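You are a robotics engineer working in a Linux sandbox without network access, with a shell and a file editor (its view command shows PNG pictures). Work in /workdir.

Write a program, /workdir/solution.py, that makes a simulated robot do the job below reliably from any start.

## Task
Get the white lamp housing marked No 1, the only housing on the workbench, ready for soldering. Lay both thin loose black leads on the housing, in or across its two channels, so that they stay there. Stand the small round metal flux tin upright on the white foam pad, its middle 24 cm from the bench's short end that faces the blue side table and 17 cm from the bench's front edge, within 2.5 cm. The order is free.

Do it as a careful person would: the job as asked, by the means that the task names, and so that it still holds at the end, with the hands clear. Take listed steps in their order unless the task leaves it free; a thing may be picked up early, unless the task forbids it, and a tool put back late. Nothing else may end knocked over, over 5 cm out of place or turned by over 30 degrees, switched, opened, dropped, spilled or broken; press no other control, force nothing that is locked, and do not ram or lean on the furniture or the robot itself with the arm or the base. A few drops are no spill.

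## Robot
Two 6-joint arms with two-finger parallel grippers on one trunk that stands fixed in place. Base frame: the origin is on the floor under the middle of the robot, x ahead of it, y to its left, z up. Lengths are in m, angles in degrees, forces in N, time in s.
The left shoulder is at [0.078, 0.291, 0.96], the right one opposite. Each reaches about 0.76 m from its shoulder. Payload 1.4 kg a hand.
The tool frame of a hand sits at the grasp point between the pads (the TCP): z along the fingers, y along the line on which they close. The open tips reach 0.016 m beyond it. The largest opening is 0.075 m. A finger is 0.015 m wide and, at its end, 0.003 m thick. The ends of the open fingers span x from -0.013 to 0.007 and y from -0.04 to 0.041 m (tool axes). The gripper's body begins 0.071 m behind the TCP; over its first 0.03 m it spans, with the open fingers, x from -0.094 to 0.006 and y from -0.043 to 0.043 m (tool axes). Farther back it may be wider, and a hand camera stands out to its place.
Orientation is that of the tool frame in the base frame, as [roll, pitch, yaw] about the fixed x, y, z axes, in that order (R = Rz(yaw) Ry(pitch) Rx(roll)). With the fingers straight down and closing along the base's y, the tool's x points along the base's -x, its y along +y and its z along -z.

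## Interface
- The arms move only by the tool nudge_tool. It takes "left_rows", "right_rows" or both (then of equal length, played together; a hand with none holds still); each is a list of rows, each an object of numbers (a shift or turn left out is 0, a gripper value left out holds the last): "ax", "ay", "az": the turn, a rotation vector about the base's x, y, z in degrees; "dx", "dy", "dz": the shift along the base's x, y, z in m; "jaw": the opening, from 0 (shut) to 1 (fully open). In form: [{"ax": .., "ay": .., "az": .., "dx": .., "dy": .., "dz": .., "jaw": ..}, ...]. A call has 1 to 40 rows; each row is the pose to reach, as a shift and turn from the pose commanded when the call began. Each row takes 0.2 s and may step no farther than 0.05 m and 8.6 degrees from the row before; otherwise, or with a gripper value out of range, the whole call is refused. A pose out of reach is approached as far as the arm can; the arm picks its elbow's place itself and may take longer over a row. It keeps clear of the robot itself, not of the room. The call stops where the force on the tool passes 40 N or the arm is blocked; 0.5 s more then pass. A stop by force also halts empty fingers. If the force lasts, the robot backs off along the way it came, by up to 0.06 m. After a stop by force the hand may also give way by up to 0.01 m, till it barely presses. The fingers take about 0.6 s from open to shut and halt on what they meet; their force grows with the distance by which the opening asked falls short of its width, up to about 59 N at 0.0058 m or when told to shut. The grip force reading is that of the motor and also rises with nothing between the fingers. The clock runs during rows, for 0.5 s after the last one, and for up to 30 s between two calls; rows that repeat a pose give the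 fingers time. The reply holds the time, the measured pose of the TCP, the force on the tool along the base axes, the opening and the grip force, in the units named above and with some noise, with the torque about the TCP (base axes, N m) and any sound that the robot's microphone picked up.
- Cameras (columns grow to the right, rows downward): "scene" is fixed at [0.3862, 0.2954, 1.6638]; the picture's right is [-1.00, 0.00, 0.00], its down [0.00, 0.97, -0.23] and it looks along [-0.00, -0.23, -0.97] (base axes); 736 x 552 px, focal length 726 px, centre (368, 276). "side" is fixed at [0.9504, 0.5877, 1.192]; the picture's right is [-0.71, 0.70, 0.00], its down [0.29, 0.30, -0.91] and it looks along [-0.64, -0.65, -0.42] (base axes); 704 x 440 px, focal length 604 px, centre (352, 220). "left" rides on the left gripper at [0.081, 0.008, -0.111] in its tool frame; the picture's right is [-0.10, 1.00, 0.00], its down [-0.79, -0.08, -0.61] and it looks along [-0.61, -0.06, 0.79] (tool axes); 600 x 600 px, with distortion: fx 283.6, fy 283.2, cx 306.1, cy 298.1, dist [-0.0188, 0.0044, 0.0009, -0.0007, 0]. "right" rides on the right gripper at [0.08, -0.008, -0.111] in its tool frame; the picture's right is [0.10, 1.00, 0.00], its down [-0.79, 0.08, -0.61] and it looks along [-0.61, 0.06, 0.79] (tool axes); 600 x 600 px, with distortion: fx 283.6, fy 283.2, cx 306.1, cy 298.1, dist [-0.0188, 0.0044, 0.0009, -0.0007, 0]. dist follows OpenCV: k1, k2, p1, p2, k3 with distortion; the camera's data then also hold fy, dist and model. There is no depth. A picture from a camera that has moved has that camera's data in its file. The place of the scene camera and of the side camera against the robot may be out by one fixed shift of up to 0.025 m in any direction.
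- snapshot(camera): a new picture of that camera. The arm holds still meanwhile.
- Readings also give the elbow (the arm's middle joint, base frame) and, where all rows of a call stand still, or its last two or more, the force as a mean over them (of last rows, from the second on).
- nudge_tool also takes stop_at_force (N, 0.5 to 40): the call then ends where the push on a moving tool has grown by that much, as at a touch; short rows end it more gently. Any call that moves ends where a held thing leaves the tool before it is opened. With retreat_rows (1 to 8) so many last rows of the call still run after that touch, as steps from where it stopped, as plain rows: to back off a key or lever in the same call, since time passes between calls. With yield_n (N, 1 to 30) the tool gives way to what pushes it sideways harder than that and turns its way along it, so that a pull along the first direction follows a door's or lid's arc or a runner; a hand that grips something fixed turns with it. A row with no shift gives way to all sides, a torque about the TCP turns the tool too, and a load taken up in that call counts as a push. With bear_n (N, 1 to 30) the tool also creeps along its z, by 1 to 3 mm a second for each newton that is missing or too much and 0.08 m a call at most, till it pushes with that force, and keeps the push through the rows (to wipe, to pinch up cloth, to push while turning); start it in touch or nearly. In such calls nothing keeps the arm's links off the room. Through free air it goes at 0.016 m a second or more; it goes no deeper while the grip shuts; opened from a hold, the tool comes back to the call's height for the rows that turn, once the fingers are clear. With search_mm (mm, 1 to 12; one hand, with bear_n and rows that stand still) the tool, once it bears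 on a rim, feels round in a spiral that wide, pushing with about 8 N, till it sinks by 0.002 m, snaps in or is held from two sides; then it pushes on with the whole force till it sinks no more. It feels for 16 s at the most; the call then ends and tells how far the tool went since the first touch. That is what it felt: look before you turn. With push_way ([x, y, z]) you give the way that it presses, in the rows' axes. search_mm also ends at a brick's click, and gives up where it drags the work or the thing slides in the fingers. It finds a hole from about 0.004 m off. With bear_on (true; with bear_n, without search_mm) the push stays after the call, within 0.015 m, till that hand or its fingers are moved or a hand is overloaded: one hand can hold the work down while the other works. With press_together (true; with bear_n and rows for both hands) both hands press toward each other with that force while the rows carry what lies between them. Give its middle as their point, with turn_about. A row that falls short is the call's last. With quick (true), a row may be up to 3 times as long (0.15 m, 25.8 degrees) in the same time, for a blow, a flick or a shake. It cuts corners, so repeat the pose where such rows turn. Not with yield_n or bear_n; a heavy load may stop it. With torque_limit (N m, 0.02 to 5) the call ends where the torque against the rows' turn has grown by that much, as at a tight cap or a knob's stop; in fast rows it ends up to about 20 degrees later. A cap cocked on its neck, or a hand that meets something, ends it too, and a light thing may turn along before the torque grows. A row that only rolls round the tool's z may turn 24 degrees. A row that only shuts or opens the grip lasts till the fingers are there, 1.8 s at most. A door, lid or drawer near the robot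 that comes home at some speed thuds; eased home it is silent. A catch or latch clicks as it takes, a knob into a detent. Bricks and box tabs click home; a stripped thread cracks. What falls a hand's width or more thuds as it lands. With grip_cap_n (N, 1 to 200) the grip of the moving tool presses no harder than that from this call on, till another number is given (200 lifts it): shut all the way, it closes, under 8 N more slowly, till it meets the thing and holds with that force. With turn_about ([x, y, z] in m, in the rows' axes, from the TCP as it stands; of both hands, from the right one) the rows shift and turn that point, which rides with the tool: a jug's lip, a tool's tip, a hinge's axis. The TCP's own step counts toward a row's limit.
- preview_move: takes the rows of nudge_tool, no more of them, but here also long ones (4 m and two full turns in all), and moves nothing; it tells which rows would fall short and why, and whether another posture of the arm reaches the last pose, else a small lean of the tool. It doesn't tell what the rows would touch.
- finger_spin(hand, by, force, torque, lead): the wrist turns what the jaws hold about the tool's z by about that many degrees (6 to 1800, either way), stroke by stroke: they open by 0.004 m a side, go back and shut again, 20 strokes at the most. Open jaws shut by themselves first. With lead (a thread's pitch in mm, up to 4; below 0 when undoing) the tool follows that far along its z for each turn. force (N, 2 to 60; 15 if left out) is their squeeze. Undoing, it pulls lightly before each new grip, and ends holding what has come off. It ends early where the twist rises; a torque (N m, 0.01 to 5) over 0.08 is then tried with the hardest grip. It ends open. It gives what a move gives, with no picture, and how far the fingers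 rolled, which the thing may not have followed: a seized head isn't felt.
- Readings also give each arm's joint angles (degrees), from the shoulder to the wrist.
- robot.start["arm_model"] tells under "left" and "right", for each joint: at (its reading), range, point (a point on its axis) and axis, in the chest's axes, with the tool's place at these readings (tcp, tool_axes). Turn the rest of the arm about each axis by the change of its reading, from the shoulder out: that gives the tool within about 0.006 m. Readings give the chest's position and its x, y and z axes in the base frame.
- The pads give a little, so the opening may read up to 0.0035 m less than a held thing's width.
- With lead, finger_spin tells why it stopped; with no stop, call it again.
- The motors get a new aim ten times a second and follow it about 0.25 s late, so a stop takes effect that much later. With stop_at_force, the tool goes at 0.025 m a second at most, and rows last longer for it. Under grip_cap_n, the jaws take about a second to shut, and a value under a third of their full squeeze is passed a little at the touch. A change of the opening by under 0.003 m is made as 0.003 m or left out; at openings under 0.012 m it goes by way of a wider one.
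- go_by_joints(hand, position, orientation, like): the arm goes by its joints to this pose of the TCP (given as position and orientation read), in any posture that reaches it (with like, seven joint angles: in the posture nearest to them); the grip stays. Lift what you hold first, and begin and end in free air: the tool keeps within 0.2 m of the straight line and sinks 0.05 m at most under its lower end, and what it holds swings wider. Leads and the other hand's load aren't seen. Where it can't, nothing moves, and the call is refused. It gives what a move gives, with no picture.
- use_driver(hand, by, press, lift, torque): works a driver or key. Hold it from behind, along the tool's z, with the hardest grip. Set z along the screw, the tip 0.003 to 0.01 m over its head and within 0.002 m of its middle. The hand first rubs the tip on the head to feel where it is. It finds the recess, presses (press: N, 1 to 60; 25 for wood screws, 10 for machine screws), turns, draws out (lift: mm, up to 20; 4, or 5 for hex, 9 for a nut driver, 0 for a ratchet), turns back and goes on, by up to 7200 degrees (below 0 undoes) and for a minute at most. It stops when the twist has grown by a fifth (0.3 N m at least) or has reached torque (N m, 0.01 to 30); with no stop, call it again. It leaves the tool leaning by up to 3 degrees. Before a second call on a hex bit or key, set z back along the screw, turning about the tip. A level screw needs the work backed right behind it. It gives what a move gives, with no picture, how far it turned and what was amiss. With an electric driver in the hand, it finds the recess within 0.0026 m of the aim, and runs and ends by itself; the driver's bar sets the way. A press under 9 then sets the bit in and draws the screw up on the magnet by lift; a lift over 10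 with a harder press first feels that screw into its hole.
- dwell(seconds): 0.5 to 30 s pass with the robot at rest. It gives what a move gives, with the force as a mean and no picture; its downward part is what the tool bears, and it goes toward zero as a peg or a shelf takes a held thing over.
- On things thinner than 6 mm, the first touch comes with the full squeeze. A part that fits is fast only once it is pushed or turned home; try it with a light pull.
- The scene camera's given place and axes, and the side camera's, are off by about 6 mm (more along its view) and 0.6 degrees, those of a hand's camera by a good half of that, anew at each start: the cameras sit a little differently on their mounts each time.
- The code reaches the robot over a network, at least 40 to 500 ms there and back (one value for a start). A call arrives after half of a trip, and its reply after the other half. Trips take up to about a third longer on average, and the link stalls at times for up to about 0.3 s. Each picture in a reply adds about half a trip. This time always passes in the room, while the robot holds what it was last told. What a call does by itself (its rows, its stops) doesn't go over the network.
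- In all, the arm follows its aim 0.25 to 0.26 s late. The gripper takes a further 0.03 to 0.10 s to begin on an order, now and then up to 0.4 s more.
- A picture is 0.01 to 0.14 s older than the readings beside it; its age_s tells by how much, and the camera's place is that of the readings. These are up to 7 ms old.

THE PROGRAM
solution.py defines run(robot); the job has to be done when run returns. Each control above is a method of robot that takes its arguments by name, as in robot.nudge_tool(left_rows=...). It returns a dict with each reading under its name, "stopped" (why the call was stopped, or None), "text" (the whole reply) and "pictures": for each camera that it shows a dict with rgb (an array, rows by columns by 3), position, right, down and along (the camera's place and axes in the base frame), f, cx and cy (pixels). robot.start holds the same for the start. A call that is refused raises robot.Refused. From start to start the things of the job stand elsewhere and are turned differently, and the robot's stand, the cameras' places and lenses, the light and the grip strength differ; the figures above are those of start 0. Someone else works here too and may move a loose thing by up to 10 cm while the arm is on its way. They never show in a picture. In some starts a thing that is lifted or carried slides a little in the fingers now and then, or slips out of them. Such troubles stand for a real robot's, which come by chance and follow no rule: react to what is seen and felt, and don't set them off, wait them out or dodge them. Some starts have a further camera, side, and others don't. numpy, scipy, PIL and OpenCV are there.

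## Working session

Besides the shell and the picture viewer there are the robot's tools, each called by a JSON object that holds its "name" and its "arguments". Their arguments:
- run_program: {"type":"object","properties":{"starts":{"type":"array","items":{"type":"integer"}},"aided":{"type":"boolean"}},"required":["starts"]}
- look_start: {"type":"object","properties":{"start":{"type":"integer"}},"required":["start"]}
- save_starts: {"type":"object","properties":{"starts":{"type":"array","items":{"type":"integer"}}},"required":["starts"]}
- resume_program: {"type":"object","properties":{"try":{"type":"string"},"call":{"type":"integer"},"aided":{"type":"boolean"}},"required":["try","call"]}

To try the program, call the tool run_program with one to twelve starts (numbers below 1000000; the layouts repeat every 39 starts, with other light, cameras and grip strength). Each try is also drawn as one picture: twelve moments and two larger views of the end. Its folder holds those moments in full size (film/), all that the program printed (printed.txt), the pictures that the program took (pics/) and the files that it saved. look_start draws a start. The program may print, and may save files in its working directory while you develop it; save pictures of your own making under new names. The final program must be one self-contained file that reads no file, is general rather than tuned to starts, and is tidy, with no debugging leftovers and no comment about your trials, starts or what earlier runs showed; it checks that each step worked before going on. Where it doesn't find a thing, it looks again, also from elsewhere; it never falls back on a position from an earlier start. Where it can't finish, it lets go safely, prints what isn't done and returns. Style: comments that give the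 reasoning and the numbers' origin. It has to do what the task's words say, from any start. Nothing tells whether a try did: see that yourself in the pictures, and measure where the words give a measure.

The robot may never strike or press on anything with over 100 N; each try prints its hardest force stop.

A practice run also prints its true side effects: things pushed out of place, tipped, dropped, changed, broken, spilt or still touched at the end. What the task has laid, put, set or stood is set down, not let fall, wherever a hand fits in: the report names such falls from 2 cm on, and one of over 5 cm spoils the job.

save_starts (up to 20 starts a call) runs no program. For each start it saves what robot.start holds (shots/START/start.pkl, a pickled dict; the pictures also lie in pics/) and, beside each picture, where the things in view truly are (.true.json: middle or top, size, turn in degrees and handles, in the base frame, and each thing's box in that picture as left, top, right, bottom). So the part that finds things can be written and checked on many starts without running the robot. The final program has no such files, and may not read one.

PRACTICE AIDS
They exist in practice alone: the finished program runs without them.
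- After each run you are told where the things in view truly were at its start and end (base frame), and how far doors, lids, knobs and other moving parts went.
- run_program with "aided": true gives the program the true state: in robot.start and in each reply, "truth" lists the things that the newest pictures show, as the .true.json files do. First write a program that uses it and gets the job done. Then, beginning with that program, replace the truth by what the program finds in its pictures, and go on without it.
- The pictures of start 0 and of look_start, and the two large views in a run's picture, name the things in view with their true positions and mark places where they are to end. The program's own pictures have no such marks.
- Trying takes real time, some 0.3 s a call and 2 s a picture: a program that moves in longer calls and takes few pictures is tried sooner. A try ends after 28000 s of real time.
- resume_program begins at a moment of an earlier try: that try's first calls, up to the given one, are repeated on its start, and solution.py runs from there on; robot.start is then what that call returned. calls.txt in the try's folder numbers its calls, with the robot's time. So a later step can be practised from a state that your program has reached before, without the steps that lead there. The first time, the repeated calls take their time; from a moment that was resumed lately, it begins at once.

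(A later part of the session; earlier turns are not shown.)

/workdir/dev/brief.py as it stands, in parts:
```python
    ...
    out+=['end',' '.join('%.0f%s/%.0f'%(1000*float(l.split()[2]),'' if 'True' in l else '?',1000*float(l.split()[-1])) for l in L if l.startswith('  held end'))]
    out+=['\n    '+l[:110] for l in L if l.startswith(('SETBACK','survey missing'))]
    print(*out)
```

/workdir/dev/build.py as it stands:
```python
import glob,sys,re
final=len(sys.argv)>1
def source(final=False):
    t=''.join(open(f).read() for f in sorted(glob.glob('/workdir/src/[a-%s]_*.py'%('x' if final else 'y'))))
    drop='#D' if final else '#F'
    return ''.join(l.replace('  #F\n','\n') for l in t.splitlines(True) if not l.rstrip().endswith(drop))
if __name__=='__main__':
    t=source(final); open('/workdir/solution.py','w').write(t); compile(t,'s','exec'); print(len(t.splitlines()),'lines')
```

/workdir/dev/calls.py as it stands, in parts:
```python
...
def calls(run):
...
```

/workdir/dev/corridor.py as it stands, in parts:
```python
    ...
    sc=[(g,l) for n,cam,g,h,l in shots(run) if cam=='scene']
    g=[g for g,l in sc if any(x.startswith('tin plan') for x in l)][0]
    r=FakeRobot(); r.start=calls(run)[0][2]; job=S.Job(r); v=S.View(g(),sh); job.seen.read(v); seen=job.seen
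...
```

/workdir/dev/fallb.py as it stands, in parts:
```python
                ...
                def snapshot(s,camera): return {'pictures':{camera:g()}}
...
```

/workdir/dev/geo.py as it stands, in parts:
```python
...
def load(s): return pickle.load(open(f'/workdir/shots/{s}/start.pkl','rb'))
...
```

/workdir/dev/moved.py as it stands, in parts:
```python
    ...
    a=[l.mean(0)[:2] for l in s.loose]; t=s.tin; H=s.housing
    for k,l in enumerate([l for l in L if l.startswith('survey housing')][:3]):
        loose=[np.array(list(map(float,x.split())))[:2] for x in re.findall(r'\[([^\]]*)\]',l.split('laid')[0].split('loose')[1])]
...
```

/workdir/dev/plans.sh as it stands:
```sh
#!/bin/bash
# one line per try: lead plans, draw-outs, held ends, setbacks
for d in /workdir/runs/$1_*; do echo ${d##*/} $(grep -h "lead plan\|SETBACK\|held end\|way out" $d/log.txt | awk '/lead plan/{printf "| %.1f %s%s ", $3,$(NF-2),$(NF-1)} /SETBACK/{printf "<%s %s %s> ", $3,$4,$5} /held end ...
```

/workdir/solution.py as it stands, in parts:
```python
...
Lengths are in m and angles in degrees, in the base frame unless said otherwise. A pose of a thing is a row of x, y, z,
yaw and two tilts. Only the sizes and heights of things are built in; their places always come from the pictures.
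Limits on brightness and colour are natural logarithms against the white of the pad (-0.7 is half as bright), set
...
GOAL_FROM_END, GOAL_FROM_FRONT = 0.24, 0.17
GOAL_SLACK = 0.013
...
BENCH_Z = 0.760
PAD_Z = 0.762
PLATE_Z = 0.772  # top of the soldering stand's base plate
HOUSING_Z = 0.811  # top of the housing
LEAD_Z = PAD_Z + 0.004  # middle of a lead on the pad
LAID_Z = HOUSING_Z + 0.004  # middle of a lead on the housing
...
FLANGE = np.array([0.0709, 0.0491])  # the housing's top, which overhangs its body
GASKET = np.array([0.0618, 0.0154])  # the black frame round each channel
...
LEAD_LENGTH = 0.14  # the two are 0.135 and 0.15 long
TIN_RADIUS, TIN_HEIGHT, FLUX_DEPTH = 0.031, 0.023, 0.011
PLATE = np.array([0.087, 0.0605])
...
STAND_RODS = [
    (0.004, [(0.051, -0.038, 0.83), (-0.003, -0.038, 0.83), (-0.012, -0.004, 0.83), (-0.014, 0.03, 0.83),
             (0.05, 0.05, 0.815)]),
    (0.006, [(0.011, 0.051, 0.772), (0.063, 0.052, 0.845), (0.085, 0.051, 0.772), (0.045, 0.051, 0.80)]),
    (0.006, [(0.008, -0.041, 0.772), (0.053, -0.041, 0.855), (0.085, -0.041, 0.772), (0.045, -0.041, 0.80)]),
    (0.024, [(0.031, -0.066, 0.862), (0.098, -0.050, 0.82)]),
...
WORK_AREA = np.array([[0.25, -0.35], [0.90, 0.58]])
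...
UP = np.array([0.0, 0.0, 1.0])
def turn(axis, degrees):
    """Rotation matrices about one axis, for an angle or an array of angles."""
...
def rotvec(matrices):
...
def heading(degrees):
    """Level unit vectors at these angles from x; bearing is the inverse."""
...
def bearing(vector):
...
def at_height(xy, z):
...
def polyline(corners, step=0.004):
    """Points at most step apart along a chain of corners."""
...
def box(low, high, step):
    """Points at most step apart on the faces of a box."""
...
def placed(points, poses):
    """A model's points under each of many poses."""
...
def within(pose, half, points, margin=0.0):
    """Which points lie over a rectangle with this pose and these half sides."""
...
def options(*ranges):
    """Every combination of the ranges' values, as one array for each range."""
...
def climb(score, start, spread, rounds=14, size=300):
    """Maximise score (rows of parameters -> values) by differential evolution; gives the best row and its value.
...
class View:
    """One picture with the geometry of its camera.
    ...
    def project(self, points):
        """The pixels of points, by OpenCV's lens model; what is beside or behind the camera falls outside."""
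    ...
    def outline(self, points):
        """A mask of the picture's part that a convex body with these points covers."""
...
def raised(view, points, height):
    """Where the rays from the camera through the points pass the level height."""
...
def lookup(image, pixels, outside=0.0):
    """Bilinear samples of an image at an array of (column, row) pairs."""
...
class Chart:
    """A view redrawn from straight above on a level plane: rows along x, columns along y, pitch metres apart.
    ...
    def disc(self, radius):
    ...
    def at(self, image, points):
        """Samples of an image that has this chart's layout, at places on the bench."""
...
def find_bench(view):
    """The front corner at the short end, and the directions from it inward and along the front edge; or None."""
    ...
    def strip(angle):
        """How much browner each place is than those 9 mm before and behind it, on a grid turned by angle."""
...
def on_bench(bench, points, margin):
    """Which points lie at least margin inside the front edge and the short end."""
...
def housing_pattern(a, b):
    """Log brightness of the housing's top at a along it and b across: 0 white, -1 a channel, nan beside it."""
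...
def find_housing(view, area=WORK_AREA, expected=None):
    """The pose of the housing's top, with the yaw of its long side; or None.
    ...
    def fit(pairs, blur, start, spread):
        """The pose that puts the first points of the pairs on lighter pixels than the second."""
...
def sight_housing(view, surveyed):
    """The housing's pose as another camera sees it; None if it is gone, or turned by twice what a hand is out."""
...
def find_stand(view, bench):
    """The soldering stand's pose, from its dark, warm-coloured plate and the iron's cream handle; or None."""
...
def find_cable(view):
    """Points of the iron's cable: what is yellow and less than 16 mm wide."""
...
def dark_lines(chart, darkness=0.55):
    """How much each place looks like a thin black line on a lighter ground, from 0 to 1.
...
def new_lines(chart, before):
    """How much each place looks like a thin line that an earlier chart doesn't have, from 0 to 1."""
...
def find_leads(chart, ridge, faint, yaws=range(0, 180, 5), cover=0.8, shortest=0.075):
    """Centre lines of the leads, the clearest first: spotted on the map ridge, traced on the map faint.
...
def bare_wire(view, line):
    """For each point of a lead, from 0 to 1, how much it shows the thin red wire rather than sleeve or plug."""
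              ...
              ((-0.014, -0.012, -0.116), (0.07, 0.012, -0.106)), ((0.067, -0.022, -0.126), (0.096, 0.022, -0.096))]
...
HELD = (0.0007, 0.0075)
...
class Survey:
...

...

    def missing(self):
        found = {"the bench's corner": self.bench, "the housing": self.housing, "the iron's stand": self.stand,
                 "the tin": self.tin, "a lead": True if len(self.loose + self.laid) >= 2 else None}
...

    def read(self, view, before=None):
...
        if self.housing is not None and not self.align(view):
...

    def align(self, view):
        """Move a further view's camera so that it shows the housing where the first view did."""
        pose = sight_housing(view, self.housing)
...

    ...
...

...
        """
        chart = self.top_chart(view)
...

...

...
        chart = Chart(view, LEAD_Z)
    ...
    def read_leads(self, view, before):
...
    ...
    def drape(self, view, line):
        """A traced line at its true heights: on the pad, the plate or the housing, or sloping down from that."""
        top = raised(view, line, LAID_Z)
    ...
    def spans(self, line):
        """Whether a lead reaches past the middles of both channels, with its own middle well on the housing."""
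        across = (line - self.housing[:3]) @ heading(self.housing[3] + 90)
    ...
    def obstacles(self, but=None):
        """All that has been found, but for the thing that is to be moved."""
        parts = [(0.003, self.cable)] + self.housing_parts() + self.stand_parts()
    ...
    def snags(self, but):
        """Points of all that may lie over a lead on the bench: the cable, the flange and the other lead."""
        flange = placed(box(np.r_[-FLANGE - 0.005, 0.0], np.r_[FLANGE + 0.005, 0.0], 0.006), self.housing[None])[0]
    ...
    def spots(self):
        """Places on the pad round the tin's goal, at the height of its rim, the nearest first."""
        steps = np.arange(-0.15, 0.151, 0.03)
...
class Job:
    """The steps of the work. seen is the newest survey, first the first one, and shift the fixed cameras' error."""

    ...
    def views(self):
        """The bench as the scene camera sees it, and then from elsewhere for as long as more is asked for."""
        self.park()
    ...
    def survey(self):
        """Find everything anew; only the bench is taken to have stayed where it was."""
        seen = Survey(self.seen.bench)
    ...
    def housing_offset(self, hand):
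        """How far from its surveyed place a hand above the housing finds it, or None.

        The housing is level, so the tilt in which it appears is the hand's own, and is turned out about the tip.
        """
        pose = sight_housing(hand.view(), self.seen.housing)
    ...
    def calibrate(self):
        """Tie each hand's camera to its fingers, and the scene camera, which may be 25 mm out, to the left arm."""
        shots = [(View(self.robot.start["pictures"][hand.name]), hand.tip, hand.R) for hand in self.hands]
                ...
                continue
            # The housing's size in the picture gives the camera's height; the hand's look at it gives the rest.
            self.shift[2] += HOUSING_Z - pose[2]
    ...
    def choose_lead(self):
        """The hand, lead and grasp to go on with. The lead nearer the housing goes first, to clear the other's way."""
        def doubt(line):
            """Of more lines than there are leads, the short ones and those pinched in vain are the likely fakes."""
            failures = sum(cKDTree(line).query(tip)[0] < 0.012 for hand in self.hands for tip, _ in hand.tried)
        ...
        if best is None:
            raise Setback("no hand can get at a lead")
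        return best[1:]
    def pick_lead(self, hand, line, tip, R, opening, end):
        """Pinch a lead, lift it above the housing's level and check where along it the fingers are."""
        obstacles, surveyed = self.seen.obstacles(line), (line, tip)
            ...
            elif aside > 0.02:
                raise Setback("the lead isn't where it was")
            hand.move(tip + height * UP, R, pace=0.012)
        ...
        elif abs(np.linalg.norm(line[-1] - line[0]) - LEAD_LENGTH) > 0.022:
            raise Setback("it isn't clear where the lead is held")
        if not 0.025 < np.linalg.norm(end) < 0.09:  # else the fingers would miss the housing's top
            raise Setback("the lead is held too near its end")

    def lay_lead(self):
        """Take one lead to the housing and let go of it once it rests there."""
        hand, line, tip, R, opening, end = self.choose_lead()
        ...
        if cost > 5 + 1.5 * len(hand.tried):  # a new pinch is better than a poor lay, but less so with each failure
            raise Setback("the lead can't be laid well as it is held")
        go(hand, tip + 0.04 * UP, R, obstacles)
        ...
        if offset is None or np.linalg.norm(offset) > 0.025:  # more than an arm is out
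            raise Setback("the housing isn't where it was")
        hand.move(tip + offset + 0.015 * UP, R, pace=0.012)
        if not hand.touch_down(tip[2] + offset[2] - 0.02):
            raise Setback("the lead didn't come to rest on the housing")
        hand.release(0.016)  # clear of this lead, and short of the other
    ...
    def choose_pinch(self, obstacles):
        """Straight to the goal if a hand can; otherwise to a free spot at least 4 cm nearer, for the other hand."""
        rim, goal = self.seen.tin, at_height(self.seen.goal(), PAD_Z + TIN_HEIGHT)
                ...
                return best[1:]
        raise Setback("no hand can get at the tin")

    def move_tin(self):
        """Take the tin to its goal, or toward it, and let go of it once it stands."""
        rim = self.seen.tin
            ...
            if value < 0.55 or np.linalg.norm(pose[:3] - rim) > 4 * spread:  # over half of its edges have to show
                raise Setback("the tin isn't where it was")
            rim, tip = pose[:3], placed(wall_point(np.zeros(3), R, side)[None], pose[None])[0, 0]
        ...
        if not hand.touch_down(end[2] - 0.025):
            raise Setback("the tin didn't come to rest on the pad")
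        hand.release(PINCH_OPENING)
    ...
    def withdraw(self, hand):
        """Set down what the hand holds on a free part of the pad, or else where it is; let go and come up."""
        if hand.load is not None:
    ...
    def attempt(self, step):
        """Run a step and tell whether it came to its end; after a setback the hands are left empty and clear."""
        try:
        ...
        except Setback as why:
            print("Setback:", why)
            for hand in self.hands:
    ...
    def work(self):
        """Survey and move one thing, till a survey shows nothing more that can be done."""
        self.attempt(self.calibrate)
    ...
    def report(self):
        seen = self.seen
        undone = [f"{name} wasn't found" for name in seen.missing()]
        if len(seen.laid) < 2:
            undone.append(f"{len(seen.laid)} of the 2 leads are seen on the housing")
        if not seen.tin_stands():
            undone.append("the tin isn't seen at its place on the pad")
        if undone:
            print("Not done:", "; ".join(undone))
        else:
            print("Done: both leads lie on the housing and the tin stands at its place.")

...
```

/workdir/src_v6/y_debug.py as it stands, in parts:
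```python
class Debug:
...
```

```bash
cd /workdir; cat > src/e_arm.py <<'E'


# ---------------------------------------------------------------------------------------------------------------------
# The arms
# ---------------------------------------------------------------------------------------------------------------------

# In the tool frame, from the robot's description. Hands are steered by the fingertip: the fingers' edge on the camera's
# side, which is the lowest when they lean.
TIP = np.array([0.006, 0.0, 0.016])
CAMERA = np.array([0.081, 0.0, -0.111])
FULL_OPENING = 0.075
# A finger's taper, measured in the hands' pictures. At each z: its thickness, the x of its back edge, and how far the
# inner face falls away toward that edge.
FINGER_Z = np.array([-0.06, -0.04, -0.016, 0.0, 0.014, 0.016])
FINGER_THICK = np.array([0.030, 0.0205, 0.0099, 0.0058, 0.0036, 0.003])
FINGER_BACK = np.array([-0.094, -0.07, -0.042, -0.024, -0.008, -0.007])
FINGER_RELIEF = np.array([0.009, 0.0066, 0.0033, 0.0015, 0.0006, 0.0005])
# Corners of boxes round the gripper's body, the wrist, the camera's bracket and the camera.
HAND_BOXES = [((-0.098, -0.045, -0.085), (0.006, 0.045, -0.058)), ((-0.098, -0.03, -0.19), (-0.014, 0.03, -0.085)),
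              ((-0.014, -0.012, -0.116), (0.07, 0.012, -0.106)), ((0.067, -0.022, -0.126), (0.096, 0.022, -0.096))]
# Shut fingers read 0 when empty, and 2 to 5 mm on a lead's sleeve or plug or on the tin's wall.
HELD = (0.0007, 0.0075)
# The measured angle by which friction keeps each joint behind its aim, from the shoulder out.
JOINT_LAG = np.array([0.22, 0.85, 0.5, 0.35, 0.25, 0.27])
ELBOW, WRIST = 2, 3


class Setback(Exception):
    """A step didn't go as planned; the hand withdraws and the bench is surveyed afresh."""


def attitude(yaw, lean):
    """Fingers down, their ends swung by lean toward the heading yaw, closing level across it."""
    return turn(UP, yaw) @ turn([0, 1, 0], -np.asarray(lean, float)) @ np.diag([-1.0, 1.0, -1.0])


def finger_points(opening):
    """Surface points of one finger in the tool frame; the other is its mirror image in y."""
    points = []
    for z in np.linspace(0.016, -0.06, 13):
        thick, back = np.interp(z, FINGER_Z, FINGER_THICK), np.interp(z, FINGER_Z, FINGER_BACK)
        points.append(polyline([(TIP[0], opening / 2, z), (TIP[0], opening / 2 + thick, z),
                                (back, opening / 2 + thick, z), (back, opening / 2, z)], 0.009))
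    return np.unique(np.vstack(points), axis=0)


def hand_points(opening):
    """Surface points of the whole hand, in the tool's axes from the fingertip."""
    finger = finger_points(opening)
    return np.vstack([finger, finger * [1, -1, 1]] + [box(*corners, 0.016) for corners in HAND_BOXES]) - TIP


def descent(J, error):
    """Damped least-squares joint steps in degrees; each row of J is one joint's effect."""
    return np.degrees(np.linalg.solve(J @ J.transpose(0, 2, 1) + 2e-5 * np.eye(6), J @ error[..., None]))[..., 0]


class Chain:
    """Kinematics of one arm up to the fingertip, from the robot's arm model, for many postures q at a time."""

    def __init__(self, start, name):
        model, chest, axes = start["arm_model"][name], np.array(start["chest position"]), np.array(start["chest axes"])
        self.used = np.diff(model["range"])[:, 0] > 0  # one of the seven joints listed has no travel
        self.zero, self.range = np.array(model["at"])[self.used], np.array(model["range"])[self.used]
        self.points = chest + np.array(model["point"])[self.used] @ axes
        self.axes = np.array(model["axis"])[self.used] @ axes
        self.axes /= np.linalg.norm(self.axes, axis=1, keepdims=True)
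        self.R = Rotation.from_matrix((np.array(model["tool_axes"]) @ axes).T).as_matrix()
        self.tip = chest + np.array(model["tcp"]) @ axes + self.R @ TIP

    def forward(self, q, joints=False):
        """The fingertip's places and attitudes; with joints, also a point on each joint's axis and that axis."""
        R, shift, points, axes = np.tile(np.eye(3), (len(q), 1, 1)), np.zeros((len(q), 3)), [], []
        for point, axis, angle in zip(self.points, self.axes, (q - self.zero).T):
            points.append(R @ point + shift)
            axes.append(R @ axis)
            R = R @ turn(axis, angle)
            shift = points[-1] - R @ point
        pose = R @ self.tip + shift, R @ self.R
        return pose + (np.stack(points, 1), np.stack(axes, 1)) if joints else pose

    def limits(self, q, spare):
        """The joints' ranges less spare degrees, and with any spare also less the postures that work badly.

        Within 30 degrees of a straight elbow, the force reckoned from the motors is so far out that it stops calls.
        With the elbow that little bent, the wrist also stalls at about 78 degrees.
        """
        low, high = self.range[:, 0] + spare + 0 * q, self.range[:, 1] - spare + 0 * q
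        if spare:
            low[:, ELBOW] = 24 + 3 * spare
            high[:, WRIST] = np.minimum(high[:, WRIST], 78 - spare + 0.4 * (q[:, ELBOW] - 40).clip(0))
        return low, high

    def solve(self, tips, Rs, seed=None, spare=3.0):
        """Postures for the poses, or as near as the limits allow, and which poses they reach to half a millimetre.

        A turn counts as the shift it makes at 6 cm, so where a pose is out of reach the attitude gives way first.
        """
        tips, Rs = np.reshape(tips, (-1, 3)), np.reshape(Rs, (-1, 3, 3))
        q = np.zeros((len(tips), 6)) + (self.zero * [0, 1, 1, 1, 1, 0] if seed is None else seed)
        q = np.clip(q, *self.limits(q, spare))
        for _ in range(30):
            tip, R, points, axes = self.forward(q, True)
            error = np.hstack([tips - tip, 0.06 * rotvec(Rs @ R.transpose(0, 2, 1))])
            J = np.concatenate([np.cross(axes, tip[:, None] - points), 0.06 * axes], 2)
            step = descent(J, error)
            low, high = self.limits(q, spare)
            held = (q <= low) & (step < 0) | (q >= high) & (step > 0)
            if held.any():
                step = descent(J * ~held[..., None], error)
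            largest = np.abs(step).max(1, keepdims=True)
            q = np.clip(q + step * 25 / np.maximum(largest, 25), low, high)
            if largest.max() < 0.005:
                break
        return q, np.linalg.norm(error, axis=1) < 0.0005

    def line(self, q, tip, R=None, pace=0.02):
        """Postures, pace apart, that take the fingertip from the posture q straight to a pose."""
        (tip0,), (R0,) = self.forward(q[None])
        swing = np.zeros(3) if R is None else rotvec(R @ R0.T)
        count = int(max(np.linalg.norm(tip - tip0) / pace, np.linalg.norm(swing) / 0.1)) + 1
        share = np.linspace(0, 1, count + 1)[1:, None]
        return self.solve(tip0 + share * (tip - tip0), Rotation.from_rotvec(share * swing).as_matrix() @ R0, q)[0]

    def sweep(self, q, goal, pace):
        """Postures evenly between two others; unlike a straight line, they keep within the joints' ranges."""
        tips, Rs = self.forward(np.linspace(q, goal, 9))
        length = np.linalg.norm(np.diff(tips, axis=0), axis=1).sum()
        swing = np.linalg.norm(rotvec(Rs[1:] @ Rs[:-1].transpose(0, 2, 1)), axis=1).sum()
        return np.linspace(q, goal, int(max(length / pace, swing / 0.11)) + 2)[1:]  # 0.11 rad: a row may turn 0.15


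class Hand:
    """One arm with its gripper and camera.

    tip, R and q are where it reads, and aim is the posture last commanded. load holds the points of what it carries,
    as hand_points does, and grasp the attitude in which that was picked up. tried lists the pinches that have failed.
    """

    def __init__(self, robot, name):
        self.robot, self.name, self.chain = robot, name, Chain(robot.start, name)
        self.mount, self.bias = np.zeros(3), np.zeros(3)
        self.load = self.grasp = None
        self.tried = []
        self.note(robot.start)
        self.aim = self.q
        # The arm parks above and outside its shoulder, where it hides nothing of the bench from the scene camera.
        shoulder = self.chain.points[0]
        side = np.sign(shoulder[1])
        self.rest = self.chain.solve(shoulder + [0.16, 0.24 * side, 0.08], attitude(52.0 * side, 0.0))[0][0]

    def note(self, reply):
        """Take in the readings; the posture is refined to fit the pose, which is read more finely than the joints."""
        self.R = Rotation.from_euler("xyz", reply[self.name + "_orientation"], degrees=True).as_matrix()
        self.tip = reply[self.name + "_position"] + self.R @ TIP - self.bias
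        self.opening = reply[self.name + "_opening"]
        joints = np.array(reply[self.name + "_joint angles"])[self.chain.used]
        self.q = self.chain.solve(self.tip, self.R, joints, 0)[0][0]

    def correct(self, bias):
        """Take an offset out of all positions that the arm reads."""
        self.bias, self.tip = self.bias + bias, self.tip - bias
        self.chain.points, self.chain.tip = self.chain.points - bias, self.chain.tip - bias

    def parked(self):
        return np.abs(self.q - self.rest).max() < 6

    def play(self, rows, aim, jaw=None):
        """Make one call that ends at the posture aim, and check that it wasn't stopped and that a load is still held."""
        if jaw is not None:
            rows = [dict(row, jaw=min(jaw / FULL_OPENING, 1.0)) for row in rows]
        try:
            reply = self.robot.nudge_tool(**{self.name + "_rows": rows})
        except self.robot.Refused as why:
            raise Setback(f"a move was refused: {why}") from why
        self.note(reply)
        D.moved(self, self.chain.forward(aim[None])[0][0], reply)  #D
        self.aim = self.q if reply["stopped"] else aim
        if self.load is not None and self.opening < HELD[0]:
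            self.load = None
            raise Setback("the thing slipped from the fingers")
        if reply["stopped"]:
            raise Setback(reply["stopped"])

    def send(self, aims, jaw=None):
        """Play postures as rows: at most 40 a call, under 0.05 m apart, each taken from the pose last commanded."""
        aims = np.vstack([self.chain.sweep(a, b, 0.045) for a, b in zip(np.vstack([self.aim, aims]), aims)])
        for first in range(0, len(aims), 40):
            part = aims[first:first + 40]
            tips, Rs = self.chain.forward(np.vstack([self.aim, part]))
            tcp = tips - Rs @ TIP
            moves = np.hstack([tcp[1:] - tcp[0], np.degrees(rotvec(Rs[1:] @ Rs[0].T))])
            self.play([dict(zip(("dx", "dy", "dz", "ax", "ay", "az"), move)) for move in moves.tolist()], part[-1], jaw)

    def follow(self, path, jaw=None):
        """Move through free air along postures, with each joint's aim ahead by its lag in the way it is turning."""
        aims, ahead = [], self.aim - self.q
        for step, q in zip(np.diff(np.vstack([self.q, path]), axis=0), path):
            ahead = np.where(np.abs(step) > 0.04, JOINT_LAG * np.sign(step), ahead)
            aims.append(q + ahead)
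        self.send(np.array(aims), jaw)
        # Half of what is still missed is put down to sag, which lasts; booked to the aim, the next move takes it out.
        self.aim = self.aim + 0.5 * (self.q - path[-1]).clip(-2, 2)
        D('       miss', ((self.tip - self.chain.forward(path[-1:])[0][0]) * 1000).round(), 'elbow', round(self.q[2]), round(self.q[3]))  #D
        if np.linalg.norm(self.tip - self.chain.forward(path[-1:])[0][0]) > 0.035:  # three times the likely sag
            raise Setback("the hand didn't get where it was sent")

    def move(self, tip, R=None, jaw=None, pace=0.02):
        """Go straight to a pose, by pace metres in each row of 0.2 s."""
        self.follow(self.chain.line(self.q, tip, R, pace), jaw)

    def grip(self, opening):
        self.play([{}], self.aim, opening)

    def touch_down(self, floor):
        """Sink in 5 mm steps till two of them together gain under 3.5 mm; False if the level floor comes first.

        Friction drowns a light touch in the force reading. The joints are soft, though, so an aim a centimetre too
        deep only presses gently, and the hand's height shows the touch.
        """
        q, tip, R, heights = self.q, self.tip, self.R, []
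        while self.tip[2] > floor and tip[2] > floor - 0.02:
            tip = tip - 0.005 * UP
            goal = self.chain.solve(tip, R, q)[0][0]
            self.send((goal + JOINT_LAG * np.sign(goal - q))[None])
            q = goal
            heights.append(self.tip[2])
            if len(heights) > 2 and heights[-3] - heights[-1] < 0.0035:
                return True
        return False

    def pinch(self, what, load, R):
        """Shut the fingers on a thing whose points are load, and check by the opening that it is between them."""
        self.grip(0.0)
        D('  gripped', self.opening)  #D
        if not HELD[0] < self.opening < HELD[1]:
            raise Setback(f"the fingers didn't close on {what}")
        self.load, self.grasp = load, R

    def release(self, opening):
        """Take the push off, so that nothing springs away; then open and rise slowly till the fingers are clear."""
        self.send(self.q[None])
        self.load = None
        self.grip(opening)
        self.move(self.tip + 0.045 * UP, pace=0.012)

    def view(self):
        """A new picture with the hand masked out; the hand may be turned by some 3 degrees from its reading."""
        picture = self.robot.snapshot(camera=self.name)["pictures"][self.name]
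        view, finger = View(picture, -self.R @ self.mount - self.bias, 3.0), finger_points(self.opening)
        for points in (finger, finger * [1, -1, 1], box(*HAND_BOXES[0], 0.02) * [1, 1.3, 1], box(*HAND_BOXES[1], 0.02)):
            view.hidden = np.maximum(view.hidden, view.outline(self.tip + (points - TIP) @ self.R.T))
        return view

    def calibrate(self, shots):
        """Find how far the camera sits from its stated place (some 3.5 mm), by the outline of the open fingers.

        Each shot is a view with the fingertip's pose. The fit seeks contrast across the fingers' edges, 0.7 mm to
        each side; with two shots against different grounds, every edge shows in one of them.
        """
        z, half, edge, inward = np.linspace(0.014, -0.035, 12), FULL_OPENING / 2, [], []
        for side in (-1, 1):
            edge += [np.c_[0 * z + TIP[0], side * (half + np.interp(z, FINGER_Z, FINGER_THICK)), z],
                     np.c_[np.interp(z, FINGER_Z, FINGER_BACK), side * (half + np.interp(z, FINGER_Z, FINGER_RELIEF)), z],
                     [(TIP[0], side * (half + 0.0017), 0.0167)] * 3]
            inward += [[(0, -side, 0)] * len(z), [(0, side, 0)] * len(z), [(-0.7, 0, -0.7)] * 3]
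        edge, inward = np.vstack(edge) - TIP, 0.0007 * np.vstack(inward)
        shots = [(view, np.log(cv2.GaussianBlur(view.rgb, (0, 0), 1.0) + 10), tip, R) for view, tip, R in shots]

        def score(shifts):
            total = 0
            for view, colour, tip, R in shots:
                a, b = (lookup(colour, view.project(tip + (edge + way * inward + shifts[:, None]) @ R.T))
                        for way in (1, -1))
                total = total + np.tanh(2 * np.abs(a - b).mean(-1)).mean(1)
            return total

        self.mount = climb(score, np.zeros(3), [0.0035] * 3)[0]
E
cat > src/f_plan.py <<'E'


# ---------------------------------------------------------------------------------------------------------------------
# Planning: a grid of possible poses is costed and the cheapest taken. About 1 is a mild drawback, 10 a near collision.
# ---------------------------------------------------------------------------------------------------------------------

# The tin is pinched by its wall, since the open hand is hardly wider than the tin and has no room round it in the
# stand. The fingertips stop just above the flux, and the opening leaves 9 mm of play on each side of the wall.
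PINCH_DEPTH, PINCH_OPENING = 0.010, 0.021


class Obstacles:
    """What stands on the bench, as balls; shift is how far from them a hand's camera has found the things."""

    def __init__(self, parts):
        """Each part is a radius and points. A ball at the origin keeps the tree from being empty."""
        self.tree = cKDTree(np.vstack([np.zeros((1, 3))] + [points for _, points in parts]))
        self.radii = np.concatenate([[0.0]] + [np.full(len(points), radius) for radius, points in parts] + [[0.0]])
        self.shift = np.zeros(3)

    def gap(self, points, tips, Rs):
        """For each pose, how near the points that ride with the hand come to anything (up to 4 cm).

        Only the fingers and their load, within 10 cm of the tip, may come down to the pad. As the hand may be turned
        by 3 degrees, each point loses 5 % of its distance from the tip.
        """
        world = tips[:, None] + points @ Rs.transpose(0, 2, 1) - self.shift
        distance, nearest = self.tree.query(world, distance_upper_bound=0.06)
        lever = np.linalg.norm(points, axis=1)
        room = np.minimum(distance - self.radii[nearest], np.where(lever > 0.1, world[..., 2] - PAD_Z, np.inf))
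        return (room - 0.05 * lever).min(1).clip(max=0.04)

    def lane(self, load, tips, Rs, shoulder):
        """The path, bent by up to 9 cm toward the shoulder, that takes the tin round tall things rather than over.

        So it is carried low and over flat ground, as one carries an open tin.
        """
        tall = cKDTree((self.tree.data + self.shift)[self.tree.data[:, 2] > PLATE_Z + 0.02, :2])
        aside = heading(bearing(tips[-1] - tips[0]) + 90)
        aside *= np.sign(aside @ (shoulder - tips[0]))

        def cost(path):
            distance = tall.query((path + Rs @ load.mean(0))[:, :2])[0]
            return ((TIN_RADIUS + 0.012 - distance).clip(0) ** 2).mean() + 0.003 * ((path - tips) ** 2).mean()

        share = np.linspace(0, 1, len(tips))[:, None]
        return min((tips + np.interp(share, [0, peak, 1], [0, width, 0]) * aside
                    for peak, width in options(np.arange(0.15, 0.6, 0.05), np.arange(0, 0.091, 0.005)).T), key=cost)


def pose_cost(hand, tips, Rs, points, obstacles, cost):
    """Add to cost what a stretched arm, likeness to a failed pinch and less than 15 mm of room are worth.

    A pose that collides, or is out of reach there or 4 cm higher, costs infinitely much. The joints keep 6 degrees
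    to spare, of which the corrections by the hand's camera may use up 3.
    """
    q, able = hand.chain.solve(tips, Rs, spare=6)
    cost = np.where(able, cost + ((58 - q[:, ELBOW]).clip(0) / 15) ** 2, np.inf)
    for tip, R in hand.tried:
        cost += 2 * np.exp(-((tips - tip) ** 2).sum(1) / 0.02 ** 2 - ((Rs - R) ** 2).sum((1, 2)) / 0.5 ** 2)
    if able.any():
        gap = obstacles.gap(points, tips[able], Rs[able])
        above = hand.chain.solve(tips[able] + 0.04 * UP, Rs[able], q[able])[1]
        cost[able] += np.where(above & (gap > 0.0), 10 * (1 - gap / 0.015).clip(0) ** 2, np.inf)
    return cost


def held_lead(R, end):
    """A pinched lead in the tool's axes: from its end on the camera's side through the tip and on along the jaws."""
    onward = -heading(bearing(R[:, 0])) * max(LEAD_LENGTH - np.linalg.norm(end), 0.0)
    return (polyline([end, np.zeros(3), onward]) + 0.002 * UP) @ R


def off_centre(end):
    """The cost of pinching a lead so far from its end; held near its middle, it stays level."""
    return np.minimum(((np.linalg.norm(end, axis=-1) - LEAD_LENGTH / 2) / 0.024) ** 2, 4)


def lead_grasps(hand, line, seen, obstacles):
    """Ways to pinch a lead, the best first: cost, tip, attitude, opening, and the end on the camera's side.

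    The choices are the place (every 12 mm, and the plug), the way the hand faces along the lead, a skew against
    it, and a lean of at least 10 degrees, which keeps the tip the fingers' lowest point.
    """
    housing, middle, bare = seen.housing, len(line) // 2, bare_wire(seen.view, line)
    plug = min((2, len(line) - 3), key=lambda k: bare[k])
    places = np.union1d(np.clip(middle + np.arange(-24, 25, 6), 4, len(line) - 5), plug)
    shift, sense, skew, lean = options(places - middle, (0, 180), range(-60, 61, 15), range(10, 46, 7))
    index = np.int32(middle + shift)
    tips = line[index] - (LEAD_Z - PAD_Z) * UP
    yaws = bearing(np.gradient(line, axis=0))[index] + sense + skew
    # 26 mm leave 11 mm of play on each side of the sleeve; a skewed lead takes up more of the opening.
    Rs, openings = attitude(yaws, lean), 0.026 + 0.0003 * np.abs(skew)
    ends = -heading(yaws) * (LEAD_LENGTH / 2 + np.where(sense, -0.002, 0.002) * shift).clip(0.004)[:, None]
    # The camera should have a free line of sight to the pinch, and the bare wire is too thin for the fingertips.
    sight = obstacles.gap(np.linspace(0.25, 1, 8)[:, None] * (CAMERA - TIP), tips + 0.02 * UP, Rs)
    cost = off_centre(ends) + (skew / 25) ** 2 + ((lean - 17) / 20) ** 2 + 4 * (1 - sight / 0.02).clip(0, 1)
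    cost += 5 * bare[index]
    # The shutting jaws swing the lead into line with them, and it shouldn't lever the housing aside as it goes.
    on_top = tips[:, 2] > HOUSING_Z - 0.01
    swung = (tips + ends)[:, None] + np.linspace(0, LEAD_LENGTH, 15)[:, None] * heading(yaws)[:, None]
    cost += 1.5 * ~on_top * within(housing, FLANGE, swung, -0.003).sum(1)
    # A lead that lies badly on the housing is pinched where the fingers can't catch an edge: all over white, or none.
    swept = tips[:, None] + np.linspace(-1, 1, 15)[:, None] * (openings[:, None, None] / 2 + 0.005) * Rs[:, None, :, 1]
    solid = housing_pattern(*np.moveaxis((swept - housing[:3]) @ turn(UP, housing[3]), -1, 0)[:2]) == 0
    cost = np.where(on_top & solid.any(1) & ~solid.all(1), np.inf, cost)
    # Touching the top is meant there, so the room is judged a little above it.
    judged = tips + 0.018 * UP * (on_top & within(housing, FLANGE, tips))[:, None]
    for opening in np.unique(openings):
        some = openings == opening
        points = np.vstack([hand_points(opening), np.zeros(3)])
        cost[some] = pose_cost(hand, judged[some], Rs[some], points, obstacles, cost[some])
    return [(cost[k], tips[k], Rs[k], openings[k], ends[k]) for k in np.argsort(cost)[:40] if np.isfinite(cost[k])]


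def way_out(hand, line, tip, R, seen):
    """The level shift that draws a lead, pinched at tip, from under whatever may lie over it; zero if nothing does.

    The best is short, runs along the lead and leaves it 2 cm from all snags. On the way the fingers come no nearer
    to one than 12 mm or than they are already, and they end 5 cm inside the bench's edges.
    """
    snags, lead = cKDTree(seen.snags(line)[:, :2]), np.vstack([line, tip + hand.load @ R.T])[:, :2]
    if line[:, 2].max() > PLATE_Z + 0.02 or snags.query(lead)[0].min() > 0.005:
        return np.zeros(3)
    length, veer = options(np.arange(0.02, 0.121, 0.01), range(0, 360, 15))
    ways = length[:, None] * heading(bearing(R[:, 0]) + veer)
    room = snags.query(lead + ways[:, None, :2])[0].min(1)
    passing = snags.query((tip + np.linspace(0, 1, 13)[:, None] * ways[:, None])[..., :2])[0]
    cost = (length / 0.06) ** 2 + 3 * np.sin(np.radians(veer)) ** 2 + 10 * (1 - room / 0.02).clip(0) ** 2
    free = (passing.min(1) > np.minimum(passing[:, 0] - 0.002, 0.012)) & on_bench(seen.bench, tip + ways, 0.05)
    cost = pose_cost(hand, tip + ways + 0.018 * UP, np.tile(R, (len(ways), 1, 1)), hand_points(0.004),
                     seen.obstacles(line), np.where(free, cost, np.inf))
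    D('  way out', ways[cost.argmin()], veer[cost.argmin()], cost.min())  #D
    return ways[cost.argmin()] * np.isfinite(cost.min())


def lead_place(hand, R, load, housing, laid, obstacles):
    """The best way to lay the held lead across both channels: cost, tip and attitude.

    A lead is longer than a channel, so it goes across, with its middle on the centre line: there it rests on three
    bars and is balanced. The two lie best 2 cm to each side of the middle, the first on the far side, so that the
    second isn't carried over it.
    """
    slot, sense, slant = options(np.arange(-0.04, 0.041, 0.01), (0, 180), range(-40, 41, 10))
    flat = load @ R.T
    turns = turn(UP, housing[3] + 90 + sense + slant - bearing(flat[-1] - flat[0]))
    lines = flat @ turns.transpose(0, 2, 1)
    tips = at_height(housing[:2] + slot[:, None] * heading(housing[3])[:2] - lines.mean(1)[:, :2], HOUSING_Z)
    cost = (slant / 20) ** 2 + ((np.abs(slot) - 0.02) / 0.015) ** 2
    if laid:
        apart = cKDTree(np.vstack(laid)[:, :2]).query((tips[:, None] + lines)[..., :2])[0].min(1)
        cost += 10 * (1 - apart / 0.022).clip(0) ** 2
    else:
        cost += 0.3 * (slot * (heading(housing[3]) @ (hand.chain.points[0] - housing[:3])) > 0)
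    cost = pose_cost(hand, tips + 0.018 * UP, turns @ R, hand_points(0.016), obstacles, cost)
    best = cost.argmin()
    return cost[best], tips[best], turns[best] @ R


def lead_plan(hands, line, seen):
    """The pinch that is best for both picking and laying: cost, hand, line and the grasp's figures; or None.

    The first hand is preferred, as the survey is tied to its readings. A pinch that can't lay the lead still serves
    to bring it into the open for a better one, which caps the cost of laying.
    """
    obstacles, best = seen.obstacles(line), (np.inf,)
    for hand, extra in zip(hands, (0.0, 2.0)):
        for cost, tip, R, opening, end in lead_grasps(hand, line, seen, obstacles) if extra < best[0] else []:
            if cost + extra >= best[0] - 0.3:
                break
            laying = lead_place(hand, R, held_lead(R, end), seen.housing, seen.laid, obstacles)[0]
            cost += extra + min(laying, 4.5 - off_centre(end))
            if cost < best[0]:
                best = cost, hand, line, tip, R, opening, end
    return best if np.isfinite(best[0]) else None


def tin_points(rim):
    """Points on the tin's rim, foot and bottom."""
    ring = (TIN_RADIUS + 0.001) * heading(np.arange(0, 360, 12.0))
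    return rim + np.vstack([ring, ring - TIN_HEIGHT * UP, 0.5 * ring - TIN_HEIGHT * UP])


def wall_point(rim, R, side):
    """Where the fingertips pinch the wall, which is 2 mm inside the rim's bead: on the line of closing."""
    return rim + side * (TIN_RADIUS - 0.002) * R[..., 1] - PINCH_DEPTH * UP


def tin_plan(hand, rim, spots, obstacles):
    """The best way to pinch the tin and stand it on the first of the spots that allows it.

    Gives the cost, the side of the wall, the attitude, the spot and the attitude there. On the way the hand only
    turns about the vertical, so the tin stays upright.
    """
    side, yaw, lean = options((1, -1), range(-180, 180, 6), range(10, 50, 3))
    Rs, points = attitude(yaw, lean), hand_points(PINCH_OPENING)
    cost = pose_cost(hand, wall_point(rim, Rs, side[:, None]), Rs, points, obstacles, ((lean - 20) / 25) ** 2)
    if np.isinf(cost.min()):
        return (np.inf,)
    grasp, swing = options(np.argsort(cost)[:min(60, np.isfinite(cost).sum())], range(-90, 91, 15))
    grasp = np.int32(grasp)
    turned = turn(UP, swing) @ Rs[grasp]
    for spot in spots:
        total = pose_cost(hand, wall_point(spot, turned, side[grasp, None]), turned, points, obstacles,
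                          cost[grasp] + (swing / 90) ** 2)
        best = total.argmin()
        if total[best] < cost.min() + 4:  # no spot is worth a much tighter pinch than the best
            return total[best], side[grasp[best]], Rs[grasp[best]], spot, turned[best]
    return (np.inf,)


def refuge(hand, spots, obstacles):
    """Tip and attitude that set the hand's load down on one of the first spots with room for it, or None."""
    index, swing = options(range(len(spots)), range(-120, 121, 30))
    Rs = turn(UP, swing) @ hand.grasp
    loads = hand.load @ Rs.transpose(0, 2, 1)
    tips = at_height(spots[np.int32(index)] - loads.mean(1), PAD_Z - loads[..., 2].min(1))
    points = np.vstack([hand_points(PINCH_OPENING), hand.load])
    cost = pose_cost(hand, tips + 0.01 * UP, Rs, points, obstacles, 0.1 * index + (swing / 90) ** 2)
    return (tips[cost.argmin()], Rs[cost.argmin()]) if np.isfinite(cost.min()) else None


def travel(hand, goal, obstacles, jaw=None, in_lane=False):
    """Go to a posture by the joints' direct way, lifted over whatever is under it.

    An empty hand goes briskly and with a wide berth; a load goes at 9 cm a second and only as high as it must.
    """
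    chain, points = hand.chain, hand_points(max(hand.opening, jaw or 0))
    margin, pace = (0.035, 0.035) if hand.load is None else (0.018, 0.018)
    if hand.load is not None:
        points = np.vstack([points, hand.load])
    path = np.vstack([hand.q, chain.sweep(hand.q, goal, pace)])
    tips, Rs = chain.forward(path)
    if in_lane:
        tips = obstacles.lane(hand.load, tips, Rs, chain.points[0])
    # Levels are tried from well above the stand downward; a pose stays above the last one that is too tight.
    heights = np.linspace(tips[0, 2], tips[-1, 2], len(tips))
    for level in np.arange(0.95, heights.min() - 0.01, -0.01):
        low = np.flatnonzero(heights < level + 0.01)
        if len(low):
            heights[low[obstacles.gap(points, at_height(tips[low], level), Rs[low]) < margin]] = level + 0.01
    # The arm trails its aim by about a row, so it rises a row early and sinks a row late.
    heights = ndimage.maximum_filter1d(np.r_[tips[0, 2], heights[1:]], 3)
    over = chain.solve(at_height(tips, heights), Rs, path)[0]
    up, down = (chain.line(path[k], chain.forward(over[k][None])[0][0], None, pace) for k in (0, -1))
    D(' travel', hand.name, 'to', tips[-1], 'heights', heights[::3].round(2))  #D
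    hand.follow(np.vstack([up[:-1], over, down[-2::-1], goal]), jaw)


def go(hand, tip, R, obstacles, **manner):
    """Travel to a pose."""
    travel(hand, hand.chain.solve(tip, R)[0][0], obstacles, **manner)
E
cat > src/g_job.py <<'E'


# ---------------------------------------------------------------------------------------------------------------------
# The job
# ---------------------------------------------------------------------------------------------------------------------

class Survey:
    """What is where on the bench, gathered from one view or more. Leads are laid (as the task asks) or loose."""

    def __init__(self, bench=None):
        self.bench = bench
        self.view = self.housing = self.stand = self.tin = None
        self.cable, self.loose, self.laid = np.zeros((0, 3)), [], []

    def missing(self):
        found = {"the bench's corner": self.bench, "the housing": self.housing, "the iron's stand": self.stand,
                 "the tin": self.tin, "a lead": True if len(self.loose + self.laid) >= 2 else None}
        return [name for name, thing in found.items() if thing is None]

    def read(self, view, before=None):
        """Look in this view for whatever is still missing; before is the survey from before any work."""
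        if self.housing is not None and not self.align(view):
            return
        self.view, self.bench = self.view or view, self.bench or find_bench(view)
        if self.housing is None:
            pose = find_housing(view)
            if pose is not None:
                self.housing = np.r_[raised(view, pose[:3], HOUSING_Z), pose[3:]]
        if self.stand is None and self.bench:
            self.stand = find_stand(view, self.bench)
        if not len(self.cable):
            cable = find_cable(view)
            self.cable = raised(view, cable, np.where(self.on_plate(cable, 0.02), PLATE_Z + 0.006, LEAD_Z))
        if self.tin is None:
            self.tin = find_tin(view, WORK_AREA, self.rim_height)
        if self.bench and self.housing is not None and len(self.loose + self.laid) < 2:
            self.read_leads(view, before)

    def align(self, view):
        """Move a further view's camera so that it shows the housing where the first view did."""
        pose = sight_housing(view, self.housing)
        if pose is not None:
            level = Rotation.from_euler("xy", pose[4:], degrees=True).as_matrix()
            view.position, view.axes = self.housing[:3] + (view.position - pose[:3]) @ level, view.axes @ level
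        return pose is not None

    def top_chart(self, view):
        return Chart(view, LAID_Z, [self.housing[:2] - 0.13, self.housing[:2] + 0.13])

    def leads_on_housing(self, view):
        """Dark lines that cross the housing at 35 degrees or more, which its own long edges don't.

        The search keeps inside the gaskets' short ends, and farther inside in a further view, which is slanted and
        shows the channels' end walls as lines. Over the dark channels a lead hardly stands out, so less cover is asked.
        """
        chart = self.top_chart(view)
        band = within(self.housing, np.array([GASKET[0] - (0.005 if view is self.view else 0.017), 0.09]), chart.xy)
        lines = find_leads(chart, dark_lines(chart) * band, dark_lines(chart, 0.25) * band,
                           self.housing[3] + np.arange(35, 146, 5), 0.6)
        return [line for line in lines if within(self.housing, FLANGE, line.mean(0), -0.012)]

    def leads_come_since(self, view, before):
        """Lines that the same camera didn't show before: a fallen lead stands out so even on a dark or busy ground."""
        if not (before and before.housing is not None and np.allclose(view.position, before.view.position)):
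            return []
        chart = Chart(view, LEAD_Z)
        fresh = new_lines(chart, Chart(before.view, LEAD_Z)) * on_bench(self.bench, chart.xy, -0.06)
        # Once the housing has shifted by about a millimetre (250 square mm of outline), its own edges are new lines.
        top = raised(view, at_height(chart.xy, LEAD_Z), HOUSING_Z)
        then, now = (within(pose, FLANGE, top, 0.004) for pose in (before.housing, self.housing))
        if (then != now).sum() > 250:
            fresh = np.where(then | now, fresh.clip(max=0.3), fresh)
        D('  moved', (then != now).sum())  #D
        return find_leads(chart, fresh, fresh, cover=0.6, shortest=0.05)

    def leads_on_pad(self, view):
        """Dark lines on the bench, but not those of the housing, the stand, the cardboard or the tools off the pad."""
        chart = Chart(view, LEAD_Z)
        solid = sum(view.outline(np.vstack([points for _, points in parts]))
                    for parts in (self.housing_parts(), self.stand_parts()[:-1]) if parts)
        clear = cv2.dilate(lookup(solid, view.project(at_height(chart.xy, LEAD_Z))), chart.disc(0.004)) == 0
        clear &= on_bench(self.bench, chart.xy, 0.012)  # inside the lip
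        tone = chart.tone(chart.matt)
        clear &= cv2.blur(tone[..., 0] - tone[..., 2], (25, 25)) < 0.42  # less brown than cardboard
        clear &= np.linalg.norm(chart.xy - self.goal(), axis=-1) < 0.32  # about as far as the pad goes
        return find_leads(chart, dark_lines(chart) * clear, dark_lines(chart, 0.25) * clear)

    def read_leads(self, view, before):
        """Gather the three searches; a line within 3 pixels of another for 40 % of its length is the same lead."""
        upper, leads = self.leads_on_housing(view), []
        lower = self.leads_come_since(view, before) + self.leads_on_pad(view)
        for line in upper + sorted(lower, key=len, reverse=True):
            pixels = view.project(line)
            if all(np.percentile(cKDTree(view.project(other)).query(pixels)[0], 40) > 3 for other in leads):
                leads.append(self.drape(view, line))
        laid = [line for line in leads if self.spans(line)]
        self.laid = max(self.laid, laid[:2], key=len)
        loose = max(self.loose, [line for line in leads if not self.spans(line)], key=len)
        self.loose = loose[:3] if len(self.laid) < 2 else []

    def drape(self, view, line):
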